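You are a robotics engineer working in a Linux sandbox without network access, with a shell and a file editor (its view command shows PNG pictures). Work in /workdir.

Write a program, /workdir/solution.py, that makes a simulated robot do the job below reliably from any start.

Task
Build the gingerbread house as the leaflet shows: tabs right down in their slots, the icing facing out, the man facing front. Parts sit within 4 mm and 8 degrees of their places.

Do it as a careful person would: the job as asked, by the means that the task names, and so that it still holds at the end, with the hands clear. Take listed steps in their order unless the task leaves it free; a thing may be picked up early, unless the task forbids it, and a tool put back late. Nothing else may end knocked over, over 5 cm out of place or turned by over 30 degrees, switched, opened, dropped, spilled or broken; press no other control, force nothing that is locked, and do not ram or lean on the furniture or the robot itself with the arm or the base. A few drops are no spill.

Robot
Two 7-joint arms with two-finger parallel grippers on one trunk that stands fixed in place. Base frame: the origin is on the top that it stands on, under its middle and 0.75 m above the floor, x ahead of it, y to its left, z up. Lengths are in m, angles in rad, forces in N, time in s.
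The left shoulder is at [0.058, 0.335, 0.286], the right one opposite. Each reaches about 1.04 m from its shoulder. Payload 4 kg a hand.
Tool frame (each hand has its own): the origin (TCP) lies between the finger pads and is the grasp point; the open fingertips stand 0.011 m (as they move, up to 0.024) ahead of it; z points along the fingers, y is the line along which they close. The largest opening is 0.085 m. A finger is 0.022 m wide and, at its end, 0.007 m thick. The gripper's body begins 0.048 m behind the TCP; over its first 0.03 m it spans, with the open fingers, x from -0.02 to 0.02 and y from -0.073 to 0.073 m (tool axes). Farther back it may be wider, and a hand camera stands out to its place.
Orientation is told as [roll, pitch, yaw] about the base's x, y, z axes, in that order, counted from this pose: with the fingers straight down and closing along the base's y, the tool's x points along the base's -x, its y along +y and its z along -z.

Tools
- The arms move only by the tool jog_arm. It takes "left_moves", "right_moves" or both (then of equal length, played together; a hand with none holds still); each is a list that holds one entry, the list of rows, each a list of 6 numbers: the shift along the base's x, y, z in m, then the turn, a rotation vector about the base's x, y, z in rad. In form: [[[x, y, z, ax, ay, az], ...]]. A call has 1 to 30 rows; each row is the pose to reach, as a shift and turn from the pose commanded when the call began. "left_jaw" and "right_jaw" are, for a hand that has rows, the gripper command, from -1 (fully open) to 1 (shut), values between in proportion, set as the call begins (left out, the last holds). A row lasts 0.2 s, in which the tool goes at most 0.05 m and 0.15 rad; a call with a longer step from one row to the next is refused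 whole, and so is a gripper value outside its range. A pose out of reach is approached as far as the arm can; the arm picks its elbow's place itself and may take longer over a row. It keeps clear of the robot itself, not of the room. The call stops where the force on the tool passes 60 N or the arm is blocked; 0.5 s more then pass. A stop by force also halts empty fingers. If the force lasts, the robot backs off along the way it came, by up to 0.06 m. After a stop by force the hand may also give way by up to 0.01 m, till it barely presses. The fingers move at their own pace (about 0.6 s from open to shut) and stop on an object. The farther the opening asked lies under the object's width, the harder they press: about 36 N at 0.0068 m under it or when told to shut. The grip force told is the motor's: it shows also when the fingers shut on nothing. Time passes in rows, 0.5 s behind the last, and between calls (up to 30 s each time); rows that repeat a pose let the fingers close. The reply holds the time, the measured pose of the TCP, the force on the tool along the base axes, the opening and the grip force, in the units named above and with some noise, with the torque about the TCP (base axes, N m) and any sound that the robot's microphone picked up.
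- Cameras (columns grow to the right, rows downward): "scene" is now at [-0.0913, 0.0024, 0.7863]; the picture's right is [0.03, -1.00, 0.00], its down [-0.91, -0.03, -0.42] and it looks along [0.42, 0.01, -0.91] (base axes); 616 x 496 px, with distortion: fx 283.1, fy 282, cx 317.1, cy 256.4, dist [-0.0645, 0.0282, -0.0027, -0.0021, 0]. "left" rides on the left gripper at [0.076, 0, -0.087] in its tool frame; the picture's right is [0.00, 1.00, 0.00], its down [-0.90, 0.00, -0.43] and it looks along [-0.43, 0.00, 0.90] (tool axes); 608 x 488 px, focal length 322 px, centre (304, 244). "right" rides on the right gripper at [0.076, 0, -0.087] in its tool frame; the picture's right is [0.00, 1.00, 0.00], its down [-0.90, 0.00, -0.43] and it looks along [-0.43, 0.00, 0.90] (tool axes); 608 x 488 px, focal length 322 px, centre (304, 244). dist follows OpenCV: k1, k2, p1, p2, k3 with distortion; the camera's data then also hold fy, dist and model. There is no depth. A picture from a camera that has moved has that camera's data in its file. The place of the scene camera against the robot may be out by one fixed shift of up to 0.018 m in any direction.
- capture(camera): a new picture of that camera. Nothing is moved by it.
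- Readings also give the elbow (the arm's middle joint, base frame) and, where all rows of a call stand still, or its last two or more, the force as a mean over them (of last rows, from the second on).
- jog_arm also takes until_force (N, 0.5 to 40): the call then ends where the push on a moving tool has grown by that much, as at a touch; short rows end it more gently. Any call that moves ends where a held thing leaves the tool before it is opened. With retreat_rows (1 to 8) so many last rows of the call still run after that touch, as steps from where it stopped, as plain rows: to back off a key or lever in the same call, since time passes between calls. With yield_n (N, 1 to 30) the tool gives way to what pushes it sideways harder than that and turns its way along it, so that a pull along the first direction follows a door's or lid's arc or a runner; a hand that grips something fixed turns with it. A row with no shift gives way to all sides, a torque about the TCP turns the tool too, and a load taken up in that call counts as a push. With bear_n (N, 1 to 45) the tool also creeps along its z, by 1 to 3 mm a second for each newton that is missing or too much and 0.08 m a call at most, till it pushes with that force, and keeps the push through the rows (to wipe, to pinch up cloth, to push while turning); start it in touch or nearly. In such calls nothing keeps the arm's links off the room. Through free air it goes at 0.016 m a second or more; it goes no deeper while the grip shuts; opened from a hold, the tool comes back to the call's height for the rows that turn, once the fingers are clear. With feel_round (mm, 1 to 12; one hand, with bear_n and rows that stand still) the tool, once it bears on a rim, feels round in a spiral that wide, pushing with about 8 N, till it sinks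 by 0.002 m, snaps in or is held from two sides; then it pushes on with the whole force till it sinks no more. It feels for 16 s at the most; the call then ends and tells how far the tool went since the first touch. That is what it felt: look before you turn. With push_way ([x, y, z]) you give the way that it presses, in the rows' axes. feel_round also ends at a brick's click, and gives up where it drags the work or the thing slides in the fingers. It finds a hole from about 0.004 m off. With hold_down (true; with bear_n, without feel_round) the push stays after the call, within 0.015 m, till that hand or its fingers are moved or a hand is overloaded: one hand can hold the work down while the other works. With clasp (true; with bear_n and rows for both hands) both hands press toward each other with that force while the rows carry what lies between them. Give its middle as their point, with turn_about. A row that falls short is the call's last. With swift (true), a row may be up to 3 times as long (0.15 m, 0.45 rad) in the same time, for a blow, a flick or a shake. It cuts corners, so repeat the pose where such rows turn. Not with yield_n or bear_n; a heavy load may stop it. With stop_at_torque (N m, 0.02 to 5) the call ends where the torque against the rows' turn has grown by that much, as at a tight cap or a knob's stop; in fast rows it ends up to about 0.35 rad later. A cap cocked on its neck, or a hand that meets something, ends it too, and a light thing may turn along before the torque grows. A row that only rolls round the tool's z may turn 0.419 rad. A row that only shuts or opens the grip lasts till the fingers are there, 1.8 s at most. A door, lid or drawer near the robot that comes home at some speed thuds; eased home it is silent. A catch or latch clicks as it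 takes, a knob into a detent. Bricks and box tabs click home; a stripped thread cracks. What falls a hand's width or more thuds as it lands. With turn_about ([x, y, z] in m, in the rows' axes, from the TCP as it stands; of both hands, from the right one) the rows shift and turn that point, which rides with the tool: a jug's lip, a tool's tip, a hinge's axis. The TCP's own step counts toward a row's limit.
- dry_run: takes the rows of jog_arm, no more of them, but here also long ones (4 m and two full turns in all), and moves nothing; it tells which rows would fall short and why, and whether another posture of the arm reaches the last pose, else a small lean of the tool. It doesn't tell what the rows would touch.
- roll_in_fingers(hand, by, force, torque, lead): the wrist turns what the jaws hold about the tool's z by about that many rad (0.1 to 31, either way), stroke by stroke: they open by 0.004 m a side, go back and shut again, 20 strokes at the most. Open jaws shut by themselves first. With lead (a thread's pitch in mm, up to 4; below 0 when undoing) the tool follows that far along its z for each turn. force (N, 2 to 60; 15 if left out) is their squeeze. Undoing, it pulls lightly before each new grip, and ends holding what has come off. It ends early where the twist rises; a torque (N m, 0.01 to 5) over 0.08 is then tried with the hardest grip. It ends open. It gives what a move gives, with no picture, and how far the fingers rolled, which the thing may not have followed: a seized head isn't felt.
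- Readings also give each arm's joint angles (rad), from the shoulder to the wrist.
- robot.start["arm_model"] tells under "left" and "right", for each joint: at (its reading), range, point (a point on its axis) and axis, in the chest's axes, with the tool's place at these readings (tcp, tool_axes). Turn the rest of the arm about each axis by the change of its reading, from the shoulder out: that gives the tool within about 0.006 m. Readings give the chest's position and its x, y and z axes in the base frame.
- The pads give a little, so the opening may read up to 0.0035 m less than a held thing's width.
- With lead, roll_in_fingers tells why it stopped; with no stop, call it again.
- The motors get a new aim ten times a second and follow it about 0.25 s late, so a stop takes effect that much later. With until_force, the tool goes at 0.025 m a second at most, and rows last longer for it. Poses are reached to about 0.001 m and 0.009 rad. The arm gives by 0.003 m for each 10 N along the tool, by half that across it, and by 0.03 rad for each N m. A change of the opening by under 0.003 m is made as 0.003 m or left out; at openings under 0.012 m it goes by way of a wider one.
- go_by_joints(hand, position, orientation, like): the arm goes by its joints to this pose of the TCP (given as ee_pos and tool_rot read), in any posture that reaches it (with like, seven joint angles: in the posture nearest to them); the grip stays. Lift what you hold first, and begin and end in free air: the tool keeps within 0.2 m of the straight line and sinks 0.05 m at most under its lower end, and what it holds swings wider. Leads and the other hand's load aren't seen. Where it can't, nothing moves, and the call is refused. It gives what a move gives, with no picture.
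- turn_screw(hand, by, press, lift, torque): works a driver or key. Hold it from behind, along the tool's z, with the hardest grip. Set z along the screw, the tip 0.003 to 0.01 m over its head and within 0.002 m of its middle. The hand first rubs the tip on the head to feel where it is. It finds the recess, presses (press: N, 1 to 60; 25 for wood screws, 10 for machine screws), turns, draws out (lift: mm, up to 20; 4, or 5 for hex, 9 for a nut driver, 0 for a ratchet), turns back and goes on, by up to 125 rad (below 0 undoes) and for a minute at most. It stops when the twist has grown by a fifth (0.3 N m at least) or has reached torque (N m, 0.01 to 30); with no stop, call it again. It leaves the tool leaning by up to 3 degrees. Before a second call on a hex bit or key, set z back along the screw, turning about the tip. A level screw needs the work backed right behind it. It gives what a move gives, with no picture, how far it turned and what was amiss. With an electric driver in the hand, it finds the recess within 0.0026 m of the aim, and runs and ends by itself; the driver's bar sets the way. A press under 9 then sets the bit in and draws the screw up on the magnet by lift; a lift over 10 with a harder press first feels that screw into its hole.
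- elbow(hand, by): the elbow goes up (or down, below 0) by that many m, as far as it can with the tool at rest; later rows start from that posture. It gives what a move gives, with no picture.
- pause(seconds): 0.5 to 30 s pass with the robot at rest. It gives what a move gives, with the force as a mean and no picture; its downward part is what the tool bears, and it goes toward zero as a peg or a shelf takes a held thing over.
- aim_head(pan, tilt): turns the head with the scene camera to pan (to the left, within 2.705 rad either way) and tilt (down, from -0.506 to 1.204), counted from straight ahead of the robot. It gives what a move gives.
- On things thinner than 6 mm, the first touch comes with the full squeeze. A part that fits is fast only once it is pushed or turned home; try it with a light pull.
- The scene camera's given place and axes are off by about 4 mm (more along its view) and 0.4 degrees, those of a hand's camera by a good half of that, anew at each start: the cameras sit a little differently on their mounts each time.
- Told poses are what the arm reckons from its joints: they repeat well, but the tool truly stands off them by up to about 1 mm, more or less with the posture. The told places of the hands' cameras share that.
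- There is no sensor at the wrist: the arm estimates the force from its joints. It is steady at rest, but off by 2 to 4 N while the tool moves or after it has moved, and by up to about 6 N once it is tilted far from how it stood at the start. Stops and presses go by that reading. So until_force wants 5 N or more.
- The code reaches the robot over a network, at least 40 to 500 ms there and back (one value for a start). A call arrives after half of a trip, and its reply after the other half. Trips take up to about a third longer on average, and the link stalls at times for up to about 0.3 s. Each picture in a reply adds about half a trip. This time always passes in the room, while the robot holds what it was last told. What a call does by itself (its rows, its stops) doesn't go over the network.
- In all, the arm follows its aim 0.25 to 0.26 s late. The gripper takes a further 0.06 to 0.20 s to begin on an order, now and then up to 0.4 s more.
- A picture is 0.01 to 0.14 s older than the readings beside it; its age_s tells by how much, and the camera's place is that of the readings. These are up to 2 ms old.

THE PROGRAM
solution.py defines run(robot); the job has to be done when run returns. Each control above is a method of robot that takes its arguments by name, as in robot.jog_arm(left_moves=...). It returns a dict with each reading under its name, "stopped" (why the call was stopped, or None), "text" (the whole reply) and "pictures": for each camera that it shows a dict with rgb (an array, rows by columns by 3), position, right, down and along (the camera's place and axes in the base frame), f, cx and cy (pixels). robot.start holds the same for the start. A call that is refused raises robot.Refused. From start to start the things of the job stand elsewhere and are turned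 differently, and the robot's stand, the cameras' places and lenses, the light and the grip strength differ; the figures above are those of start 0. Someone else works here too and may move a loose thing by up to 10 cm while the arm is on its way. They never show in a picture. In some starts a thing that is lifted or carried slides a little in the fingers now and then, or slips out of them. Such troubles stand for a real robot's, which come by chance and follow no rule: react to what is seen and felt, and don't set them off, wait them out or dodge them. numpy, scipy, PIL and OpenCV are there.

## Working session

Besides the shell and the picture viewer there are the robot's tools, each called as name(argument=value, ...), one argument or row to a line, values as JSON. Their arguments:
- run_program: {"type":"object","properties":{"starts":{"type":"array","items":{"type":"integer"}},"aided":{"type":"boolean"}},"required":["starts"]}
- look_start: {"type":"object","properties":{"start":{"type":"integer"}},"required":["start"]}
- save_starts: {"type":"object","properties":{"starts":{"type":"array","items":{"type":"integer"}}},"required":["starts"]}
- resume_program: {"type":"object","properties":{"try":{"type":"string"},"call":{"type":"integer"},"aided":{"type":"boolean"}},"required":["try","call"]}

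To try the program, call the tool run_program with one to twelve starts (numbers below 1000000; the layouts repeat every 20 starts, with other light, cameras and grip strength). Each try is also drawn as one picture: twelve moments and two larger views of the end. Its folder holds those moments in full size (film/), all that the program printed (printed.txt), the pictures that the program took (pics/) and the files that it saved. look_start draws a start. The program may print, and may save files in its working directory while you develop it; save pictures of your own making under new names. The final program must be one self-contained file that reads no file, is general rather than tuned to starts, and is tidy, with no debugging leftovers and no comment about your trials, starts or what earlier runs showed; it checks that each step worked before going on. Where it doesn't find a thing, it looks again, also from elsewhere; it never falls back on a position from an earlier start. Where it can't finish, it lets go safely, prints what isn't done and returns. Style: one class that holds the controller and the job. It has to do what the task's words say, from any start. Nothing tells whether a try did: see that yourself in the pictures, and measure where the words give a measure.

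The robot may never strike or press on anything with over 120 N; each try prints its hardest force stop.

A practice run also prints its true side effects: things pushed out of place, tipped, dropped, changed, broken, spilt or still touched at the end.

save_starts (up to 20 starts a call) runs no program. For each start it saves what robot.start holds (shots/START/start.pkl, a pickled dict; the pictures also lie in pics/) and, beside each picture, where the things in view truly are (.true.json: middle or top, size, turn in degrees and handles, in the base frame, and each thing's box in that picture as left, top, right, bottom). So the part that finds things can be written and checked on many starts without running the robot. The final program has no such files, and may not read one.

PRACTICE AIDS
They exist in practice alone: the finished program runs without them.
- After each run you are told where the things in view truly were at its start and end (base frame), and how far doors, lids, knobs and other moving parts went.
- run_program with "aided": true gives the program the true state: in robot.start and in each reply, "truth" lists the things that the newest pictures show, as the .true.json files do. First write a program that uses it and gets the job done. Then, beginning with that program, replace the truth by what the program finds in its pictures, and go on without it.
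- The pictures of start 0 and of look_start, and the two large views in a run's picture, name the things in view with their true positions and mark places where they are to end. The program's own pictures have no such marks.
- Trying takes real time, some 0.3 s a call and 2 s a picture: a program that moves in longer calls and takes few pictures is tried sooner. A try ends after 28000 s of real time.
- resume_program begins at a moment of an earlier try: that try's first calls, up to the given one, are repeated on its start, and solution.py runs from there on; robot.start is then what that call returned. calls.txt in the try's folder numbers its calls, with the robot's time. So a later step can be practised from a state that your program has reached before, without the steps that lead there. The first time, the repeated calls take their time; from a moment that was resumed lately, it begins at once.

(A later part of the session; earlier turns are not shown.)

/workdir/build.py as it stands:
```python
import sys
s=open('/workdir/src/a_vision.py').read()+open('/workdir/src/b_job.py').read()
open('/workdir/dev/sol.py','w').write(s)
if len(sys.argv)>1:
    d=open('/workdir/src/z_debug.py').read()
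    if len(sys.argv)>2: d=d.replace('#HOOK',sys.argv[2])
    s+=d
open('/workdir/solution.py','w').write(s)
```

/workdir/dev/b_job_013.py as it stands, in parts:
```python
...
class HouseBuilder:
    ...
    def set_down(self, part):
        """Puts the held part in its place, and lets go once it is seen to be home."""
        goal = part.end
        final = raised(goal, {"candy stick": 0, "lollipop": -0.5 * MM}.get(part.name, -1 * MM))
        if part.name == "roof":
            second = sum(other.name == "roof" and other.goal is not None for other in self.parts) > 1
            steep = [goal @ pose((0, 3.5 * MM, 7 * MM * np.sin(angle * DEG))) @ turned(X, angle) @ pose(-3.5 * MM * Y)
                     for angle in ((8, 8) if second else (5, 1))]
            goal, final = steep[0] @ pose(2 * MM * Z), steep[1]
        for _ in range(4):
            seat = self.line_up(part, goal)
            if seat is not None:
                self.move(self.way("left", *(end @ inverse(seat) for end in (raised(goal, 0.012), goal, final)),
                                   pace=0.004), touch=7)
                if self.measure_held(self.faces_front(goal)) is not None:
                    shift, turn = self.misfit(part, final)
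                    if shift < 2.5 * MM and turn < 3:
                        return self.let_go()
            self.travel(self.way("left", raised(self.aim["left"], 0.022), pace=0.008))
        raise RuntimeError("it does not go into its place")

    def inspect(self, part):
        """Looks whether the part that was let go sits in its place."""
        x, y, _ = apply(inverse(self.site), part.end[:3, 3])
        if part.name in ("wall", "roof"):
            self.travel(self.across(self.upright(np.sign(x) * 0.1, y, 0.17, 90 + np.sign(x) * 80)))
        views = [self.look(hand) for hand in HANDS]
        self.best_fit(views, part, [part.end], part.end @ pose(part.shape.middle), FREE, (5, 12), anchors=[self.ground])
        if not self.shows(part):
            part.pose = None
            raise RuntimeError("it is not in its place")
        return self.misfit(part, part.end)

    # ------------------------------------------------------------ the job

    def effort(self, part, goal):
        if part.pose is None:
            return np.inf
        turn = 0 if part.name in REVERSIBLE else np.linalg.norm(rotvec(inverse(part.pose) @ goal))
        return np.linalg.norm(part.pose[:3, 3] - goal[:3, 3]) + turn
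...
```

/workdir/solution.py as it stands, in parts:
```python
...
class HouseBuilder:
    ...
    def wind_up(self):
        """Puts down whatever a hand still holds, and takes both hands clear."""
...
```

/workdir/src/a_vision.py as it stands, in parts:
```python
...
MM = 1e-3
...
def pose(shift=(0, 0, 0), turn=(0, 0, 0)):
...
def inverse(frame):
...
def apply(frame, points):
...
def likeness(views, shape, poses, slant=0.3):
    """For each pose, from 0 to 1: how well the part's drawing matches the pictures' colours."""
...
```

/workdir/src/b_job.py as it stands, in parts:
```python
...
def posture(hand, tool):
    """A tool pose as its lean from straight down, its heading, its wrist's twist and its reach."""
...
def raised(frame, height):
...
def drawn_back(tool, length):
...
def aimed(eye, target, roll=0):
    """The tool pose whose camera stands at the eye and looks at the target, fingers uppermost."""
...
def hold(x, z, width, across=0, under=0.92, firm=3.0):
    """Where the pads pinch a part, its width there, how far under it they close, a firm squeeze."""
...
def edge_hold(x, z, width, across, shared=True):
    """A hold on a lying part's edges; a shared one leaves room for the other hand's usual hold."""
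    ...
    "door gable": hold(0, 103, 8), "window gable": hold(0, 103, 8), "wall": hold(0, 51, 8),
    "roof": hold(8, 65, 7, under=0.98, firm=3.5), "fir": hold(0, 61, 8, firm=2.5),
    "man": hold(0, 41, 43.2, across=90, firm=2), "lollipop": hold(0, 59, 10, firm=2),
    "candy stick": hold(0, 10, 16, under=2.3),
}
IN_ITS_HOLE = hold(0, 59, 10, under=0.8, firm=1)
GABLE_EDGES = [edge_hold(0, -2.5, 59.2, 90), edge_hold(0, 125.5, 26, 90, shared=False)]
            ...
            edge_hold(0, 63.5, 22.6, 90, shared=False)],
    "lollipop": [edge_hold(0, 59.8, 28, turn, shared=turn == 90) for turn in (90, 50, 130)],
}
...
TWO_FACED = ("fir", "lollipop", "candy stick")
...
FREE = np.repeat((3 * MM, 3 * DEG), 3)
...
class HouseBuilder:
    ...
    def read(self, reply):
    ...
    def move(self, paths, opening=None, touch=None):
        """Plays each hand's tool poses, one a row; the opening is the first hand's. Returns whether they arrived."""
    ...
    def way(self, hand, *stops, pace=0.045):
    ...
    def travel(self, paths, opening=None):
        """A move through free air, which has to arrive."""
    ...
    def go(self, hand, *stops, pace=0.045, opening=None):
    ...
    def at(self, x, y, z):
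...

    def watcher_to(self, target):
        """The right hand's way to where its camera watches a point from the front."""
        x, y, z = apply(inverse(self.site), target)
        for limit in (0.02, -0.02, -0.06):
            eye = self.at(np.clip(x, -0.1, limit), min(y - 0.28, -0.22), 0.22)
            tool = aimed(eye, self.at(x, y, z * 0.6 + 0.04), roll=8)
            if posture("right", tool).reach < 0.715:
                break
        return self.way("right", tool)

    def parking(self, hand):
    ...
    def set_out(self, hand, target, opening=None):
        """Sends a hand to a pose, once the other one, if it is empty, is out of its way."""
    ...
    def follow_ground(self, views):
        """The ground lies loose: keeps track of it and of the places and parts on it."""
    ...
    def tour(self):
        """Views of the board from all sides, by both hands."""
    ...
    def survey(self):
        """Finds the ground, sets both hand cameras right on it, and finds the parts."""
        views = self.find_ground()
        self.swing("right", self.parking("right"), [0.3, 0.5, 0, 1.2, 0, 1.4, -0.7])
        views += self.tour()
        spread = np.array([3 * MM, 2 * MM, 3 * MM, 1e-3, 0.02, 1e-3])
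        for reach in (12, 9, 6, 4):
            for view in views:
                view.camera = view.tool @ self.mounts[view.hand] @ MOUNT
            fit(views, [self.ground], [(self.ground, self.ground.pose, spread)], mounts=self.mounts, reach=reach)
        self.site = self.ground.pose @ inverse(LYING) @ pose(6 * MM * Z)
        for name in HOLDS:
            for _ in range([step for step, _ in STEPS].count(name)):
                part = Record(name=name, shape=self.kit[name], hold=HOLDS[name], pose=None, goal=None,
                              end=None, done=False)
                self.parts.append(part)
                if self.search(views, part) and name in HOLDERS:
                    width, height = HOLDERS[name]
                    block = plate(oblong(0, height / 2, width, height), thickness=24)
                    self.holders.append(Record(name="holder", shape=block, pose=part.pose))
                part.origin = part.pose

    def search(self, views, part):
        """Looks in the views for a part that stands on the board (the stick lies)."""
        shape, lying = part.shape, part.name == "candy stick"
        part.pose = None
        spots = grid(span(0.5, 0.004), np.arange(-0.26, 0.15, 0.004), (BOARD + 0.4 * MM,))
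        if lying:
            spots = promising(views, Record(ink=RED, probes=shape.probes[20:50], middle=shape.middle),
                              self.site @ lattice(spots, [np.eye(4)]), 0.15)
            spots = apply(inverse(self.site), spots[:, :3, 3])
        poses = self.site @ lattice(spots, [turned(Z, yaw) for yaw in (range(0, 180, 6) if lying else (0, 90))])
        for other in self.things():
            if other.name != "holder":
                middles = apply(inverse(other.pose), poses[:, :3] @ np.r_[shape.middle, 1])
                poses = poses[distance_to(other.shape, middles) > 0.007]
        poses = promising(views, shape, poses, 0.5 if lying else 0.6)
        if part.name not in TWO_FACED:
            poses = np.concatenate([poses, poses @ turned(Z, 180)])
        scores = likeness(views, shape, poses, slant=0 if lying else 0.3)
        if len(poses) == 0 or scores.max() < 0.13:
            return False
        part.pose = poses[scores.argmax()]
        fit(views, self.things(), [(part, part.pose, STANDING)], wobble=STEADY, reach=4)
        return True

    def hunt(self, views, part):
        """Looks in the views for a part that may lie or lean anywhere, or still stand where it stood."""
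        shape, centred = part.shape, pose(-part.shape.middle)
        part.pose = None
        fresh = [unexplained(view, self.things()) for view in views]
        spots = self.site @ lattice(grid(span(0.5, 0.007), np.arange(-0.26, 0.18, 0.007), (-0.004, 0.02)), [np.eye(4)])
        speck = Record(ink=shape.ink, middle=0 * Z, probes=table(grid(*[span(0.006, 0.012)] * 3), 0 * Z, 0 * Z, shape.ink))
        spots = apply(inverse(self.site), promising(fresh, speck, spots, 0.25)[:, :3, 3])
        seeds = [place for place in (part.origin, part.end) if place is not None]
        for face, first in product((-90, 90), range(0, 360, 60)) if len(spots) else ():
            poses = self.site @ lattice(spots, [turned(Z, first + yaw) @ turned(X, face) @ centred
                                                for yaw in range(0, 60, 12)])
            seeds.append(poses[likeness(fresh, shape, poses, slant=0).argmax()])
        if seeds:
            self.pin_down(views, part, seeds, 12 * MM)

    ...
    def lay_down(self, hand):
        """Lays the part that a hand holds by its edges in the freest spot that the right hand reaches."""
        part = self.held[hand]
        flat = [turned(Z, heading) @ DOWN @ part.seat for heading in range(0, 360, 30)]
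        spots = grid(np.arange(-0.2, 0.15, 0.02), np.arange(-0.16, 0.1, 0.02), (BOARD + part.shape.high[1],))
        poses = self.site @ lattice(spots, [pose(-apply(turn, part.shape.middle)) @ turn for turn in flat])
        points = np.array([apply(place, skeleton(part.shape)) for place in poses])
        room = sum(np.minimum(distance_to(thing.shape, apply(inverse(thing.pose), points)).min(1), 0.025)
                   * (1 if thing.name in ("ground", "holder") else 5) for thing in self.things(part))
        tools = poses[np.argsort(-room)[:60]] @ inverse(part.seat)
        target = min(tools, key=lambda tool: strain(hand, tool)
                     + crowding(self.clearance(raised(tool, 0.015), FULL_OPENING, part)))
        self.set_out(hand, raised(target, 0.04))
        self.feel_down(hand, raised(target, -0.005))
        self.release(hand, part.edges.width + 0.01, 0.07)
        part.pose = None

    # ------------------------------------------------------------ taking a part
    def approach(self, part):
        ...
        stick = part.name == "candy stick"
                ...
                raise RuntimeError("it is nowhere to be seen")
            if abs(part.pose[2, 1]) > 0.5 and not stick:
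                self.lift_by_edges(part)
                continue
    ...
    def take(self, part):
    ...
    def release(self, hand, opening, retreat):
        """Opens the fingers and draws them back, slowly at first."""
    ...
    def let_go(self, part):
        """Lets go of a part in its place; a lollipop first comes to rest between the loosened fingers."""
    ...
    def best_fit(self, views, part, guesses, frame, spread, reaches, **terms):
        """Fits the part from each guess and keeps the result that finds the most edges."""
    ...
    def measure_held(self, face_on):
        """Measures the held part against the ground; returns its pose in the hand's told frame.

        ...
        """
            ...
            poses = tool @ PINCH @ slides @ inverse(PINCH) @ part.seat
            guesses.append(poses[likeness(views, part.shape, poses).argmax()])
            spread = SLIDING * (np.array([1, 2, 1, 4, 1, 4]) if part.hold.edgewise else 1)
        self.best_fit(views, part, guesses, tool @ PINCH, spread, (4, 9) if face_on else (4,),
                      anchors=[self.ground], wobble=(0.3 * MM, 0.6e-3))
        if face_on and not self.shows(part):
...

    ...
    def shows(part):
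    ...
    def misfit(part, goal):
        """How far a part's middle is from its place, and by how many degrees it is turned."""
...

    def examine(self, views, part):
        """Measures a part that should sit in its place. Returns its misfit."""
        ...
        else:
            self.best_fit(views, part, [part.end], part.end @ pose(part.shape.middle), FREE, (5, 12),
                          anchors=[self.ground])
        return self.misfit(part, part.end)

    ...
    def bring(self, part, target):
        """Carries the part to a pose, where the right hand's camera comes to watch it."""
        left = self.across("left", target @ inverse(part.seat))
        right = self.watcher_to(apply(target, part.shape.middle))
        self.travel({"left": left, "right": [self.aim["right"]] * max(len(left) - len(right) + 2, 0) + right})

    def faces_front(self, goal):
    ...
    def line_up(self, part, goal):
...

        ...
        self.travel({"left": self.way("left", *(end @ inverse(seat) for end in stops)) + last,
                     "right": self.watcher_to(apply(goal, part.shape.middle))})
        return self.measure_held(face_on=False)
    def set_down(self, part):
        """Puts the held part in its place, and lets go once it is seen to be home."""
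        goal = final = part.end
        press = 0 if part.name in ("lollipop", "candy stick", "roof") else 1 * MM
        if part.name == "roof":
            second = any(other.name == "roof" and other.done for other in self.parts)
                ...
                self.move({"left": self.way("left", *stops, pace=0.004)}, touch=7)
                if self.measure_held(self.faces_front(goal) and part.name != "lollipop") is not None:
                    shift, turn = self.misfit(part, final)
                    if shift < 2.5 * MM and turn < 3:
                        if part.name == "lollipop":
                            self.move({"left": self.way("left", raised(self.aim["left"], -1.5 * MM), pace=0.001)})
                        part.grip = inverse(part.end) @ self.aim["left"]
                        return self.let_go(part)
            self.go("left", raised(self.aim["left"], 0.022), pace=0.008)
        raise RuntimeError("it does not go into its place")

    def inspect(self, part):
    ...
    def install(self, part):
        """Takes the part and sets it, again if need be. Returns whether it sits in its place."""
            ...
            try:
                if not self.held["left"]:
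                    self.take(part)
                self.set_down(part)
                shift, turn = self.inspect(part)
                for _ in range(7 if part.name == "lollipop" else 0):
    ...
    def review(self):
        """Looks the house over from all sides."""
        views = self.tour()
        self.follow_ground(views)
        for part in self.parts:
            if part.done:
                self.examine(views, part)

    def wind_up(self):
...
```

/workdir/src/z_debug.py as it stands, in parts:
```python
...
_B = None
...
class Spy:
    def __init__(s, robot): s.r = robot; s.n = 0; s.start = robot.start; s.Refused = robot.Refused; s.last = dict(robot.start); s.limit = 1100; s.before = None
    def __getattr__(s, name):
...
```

```bash
cd /workdir && python3 - <<'EOF'
p='/workdir/src/b_job.py'; s=open(p).read()
def rep(a,b):
    global s
    assert s.count(a)==1,(s.count(a),a)
    s=s.replace(a,b)
rep('hold(8, 65, 7, under=0.98, firm=3.5)','hold(8, 65, 7, firm=3.5)')
rep('"lollipop": hold(0, 59, 10, firm=2),','"lollipop": hold(0, 65, 10, firm=2),')
rep('IN_ITS_HOLE = hold(0, 59, 10, under=0.8, firm=1)','IN_ITS_HOLE = hold(0, 65, 10, under=0.8, firm=1)')
rep('''[edge_hold(0, 59.8, 28, turn, shared=turn == 90) for turn in (90, 50, 130)],''','''[edge_hold(0, z, 4.6, 90) for z in (12, 28)]
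    + [edge_hold(0, 59.8, 28, turn, shared=False) for turn in (90, 50, 130)],''')
rep('''    def watcher_to(self, target):
        """The right hand's way to where its camera watches a point from the front."""
        x, y, z = apply(inverse(self.site), target)
        for limit in (0.02, -0.02, -0.06):
            eye = self.at(np.clip(x, -0.1, limit), min(y - 0.28, -0.22), 0.22)
            tool = aimed(eye, self.at(x, y, z * 0.6 + 0.04), roll=8)
            if posture("right", tool).reach < 0.715:
                break
        return self.way("right", tool)
''','''    def watcher_to(self, part, target):
        """The right hand's way to where its camera watches a part at a pose from the front."""
        x, y, z = apply(inverse(self.site) @ target, part.shape.middle)
        close = part.name == "lollipop"
        for limit in np.arange(0.1 if close else 0.02, -0.07, -0.02):
            back, height = (y - 0.23, 0.17) if close else (min(y - 0.28, -0.22), 0.22)
            eye = self.at(np.clip(x, -0.1, limit), back, height)
            tool = aimed(eye, self.at(x, y, z * 0.6 + (0 if close else 0.04)), roll=8)
            if posture("right", tool).reach < 0.715:
                break
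        return self.way("right", tool)
''')
rep('self.watcher_to(apply(target, part.shape.middle))','self.watcher_to(part, target)')
rep('self.watcher_to(apply(goal, part.shape.middle))','self.watcher_to(part, goal)')
rep('scores.max() < 0.13:','scores.max() < (0.095 if lying else 0.13):')
rep('np.arange(-0.26, 0.18, 0.007), (-0.004, 0.02))','np.arange(-0.26, 0.15, 0.007), (-0.004, 0.02))')
rep('''        self.release(hand, part.edges.width + 0.01, 0.07)
        part.pose = None
''','''        self.release(hand, part.edges.width + 0.01, 0.07)
''')
rep('''            if abs(part.pose[2, 1]) > 0.5 and not stick:
''','''            if self.in_its_hole(part):
                raise RuntimeError("it already stands in its hole")
            if abs(part.pose[2, 1]) > 0.5 and not stick:
''')
rep('''            guesses.append(poses[likeness(views, part.shape, poses).argmax()])
''','''            guesses.append(poses[likeness(views, part.shape, poses).argmax()])
            if part.name == "lollipop":
                guesses.append(guesses[0] @ pose(3.5 * MM * Z))
''')
rep('''            self.best_fit(views, part, [part.end], part.end @ pose(part.shape.middle), FREE, (5, 12),
                          anchors=[self.ground])
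''','''            slips = (0, -0.008, 0.008) if part.name == "candy stick" else (0,)
            self.best_fit(views, part, [part.end @ pose(slip * X) for slip in slips],
                          part.end @ pose(part.shape.middle), FREE, (5, 12), anchors=[self.ground])
''')
rep('''    def examine(self, views, part):''','''    def in_its_hole(self, part):
        placed = part.name == "lollipop" and part.grip is not None and part.pose is not None
        return placed and self.misfit(part, part.end)[0] < 6 * MM

    def examine(self, views, part):''')
rep('''        press = 0 if part.name in ("lollipop", "candy stick", "roof") else 1 * MM
''','''        press = 0 if part.name in ("candy stick", "roof") else 1 * MM
''')
rep('''                if self.measure_held(self.faces_front(goal) and part.name != "lollipop") is not None:
                    shift, turn = self.misfit(part, final)
                    if shift < 2.5 * MM and turn < 3:
                        if part.name == "lollipop":
                            self.move({"left": self.way("left", raised(self.aim["left"], -1.5 * MM), pace=0.001)})
                        part.grip = inverse(part.end) @ self.aim["left"]
                        return self.let_go(part)
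            self.go("left", raised(self.aim["left"], 0.022), pace=0.008)
        raise RuntimeError("it does not go into its place")
''','''                if self.measure_held(self.faces_front(goal)) is not None:
                    shift, turn = self.misfit(part, final)
                    if shift < 2.5 * MM and turn < 3:
                        return self.let_go(part)
            self.go("left", raised(self.aim["left"], 0.022), pace=0.008)
        raise RuntimeError("it does not go into its place")

    def plant(self, part):
        """Sticks the held lollipop in its hole in stages, since a miss pushes it up between the pads."""
        self.bring(part, raised(part.end, 0.018))
        for aside in (0, 0, 1.2, -1.2, 2.2, -2.2):
            hole = pose(aside * MM * self.site[:3, 0]) @ part.end
            seat = self.measure_held(face_on=True)
            for heights in ((13,), (12, 6.3), (0,)):
                stops = (raised(hole, height * MM) @ inverse(seat) for height in heights)
                self.move({"left": self.way("left", *stops, pace=0.002)}, touch=7)
                seat = self.measure_held(face_on=True)
                if (inverse(part.end) @ part.pose)[2, 3] > (heights[-1] + 2) * MM:
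                    break
            else:
                part.grip = inverse(part.end) @ self.aim["left"]
                return self.let_go(part)
            self.go("left", raised(part.end, 0.016) @ inverse(seat), pace=0.004)
        raise RuntimeError("it does not go into its hole")
''')
rep('''                if not self.held["left"]:
                    self.take(part)
                self.set_down(part)
                shift, turn''','''                if not self.held["left"] and self.in_its_hole(part):
                    self.set_out("left", drawn_back(part.end @ part.grip, 0.06), 0.03)
                    self.travel({"right": self.watcher_to(part, part.end)})
                else:
                    if not self.held["left"]:
                        self.take(part)
                    (self.plant if part.name == "lollipop" else self.set_down)(part)
                shift, turn''')
rep('''        """Looks the house over from all sides."""
        views = self.tour()
        self.follow_ground(views)
        for part in self.parts:
            if part.done:
                self.examine(views, part)
''','''        """Looks the house over from all sides, and sets again what has shifted and can be reached."""
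        views = self.tour()
        self.follow_ground(views)
        for part in self.parts:
            if part.done:
                shift, turn = self.examine(views, part)
                if self.shows(part):
                    part.done = shift < 3.5 * MM and turn < 6.3
                elif part.name != "wall":
                    part.pose, part.done = None, False
        for part in self.parts:
            if not part.done and part.end is not None and part.name in TWO_FACED + ("man",):
                self.install(part)
''')
rep('''end=None, done=False)''','''end=None, grip=None, done=False)''')
open(p,'w').write(s)
p='/workdir/src/z_debug.py'; s=open(p).read()
rep('s.limit = 1100','s.limit = 750')
open(p,'w').write(s)
EOF
python3 build.py && python3 dev/t11.py 2>&1 | tail -5 | cut -c1-200; grep -n "part.grip" src/b_job.py
```

```text
lollipop [ 360. -140.    0.] [ -7.12   0.    80.99 -37.42  -0.   176.07] [39.   23.53] 0.676 1.07 | 0.448 1.89 1.2
man [-195. -150.    0.] [-0.   -3.64 58.12  9.42 -9.42 89.64] [18.55  9.79] 0.677 0.15 | 0.602 -0.10 0.8
   show 0.5668375287674857 -1.272657156784347
fir [-280. -150.    0.] [ 0.   0.  78.5  0.   0.   0. ] [39.5  14.05] 0.634 -1.27 | 0.527 -1.58 0.4
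fir [ 280. -140.    0.] [ -3.64   0.    78.12 -18.82  -0.   179.01] [39.5  14.01] 0.671 1.09 | 0.539 1.34 0.8
687:        placed = part.name == "lollipop" and part.grip is not None and part.pose is not None
773:                part.grip = inverse(part.end) @ self.aim["left"]
795:        if self.feel_down("left", part.end @ pose(fall * X) @ part.grip) < 2 * MM:
796:            part.grip = pose(-0.12 * fall * Y) @ part.grip
798:            self.move({"left": self.way("left", part.end @ pose(-0.06 * fall * X) @ part.grip, pace=0.0015)})
813:                    self.set_out("left", drawn_back(part.end @ part.grip, 0.06), 0.03)
```

```bash
cd /workdir && cat > dev/hook5.py <<'EOF'
_B.drop_rate = {'lollipop': .25, 'roof': .15, 'man': .15, 'candy stick': .2}
def inst(part, real=_B.install):
    ok = real(part)
    if not ok and part.name in TWO_FACED + ('man',): _B.wind_up(); return True
    return ok
_B.install = inst
EOF
python3 build.py debug "$(sed '2,$s/^/    /' dev/hook5.py)" && python3 -c "import ast;ast.parse(open('solution.py').read())"
```

```text
(no output)
```

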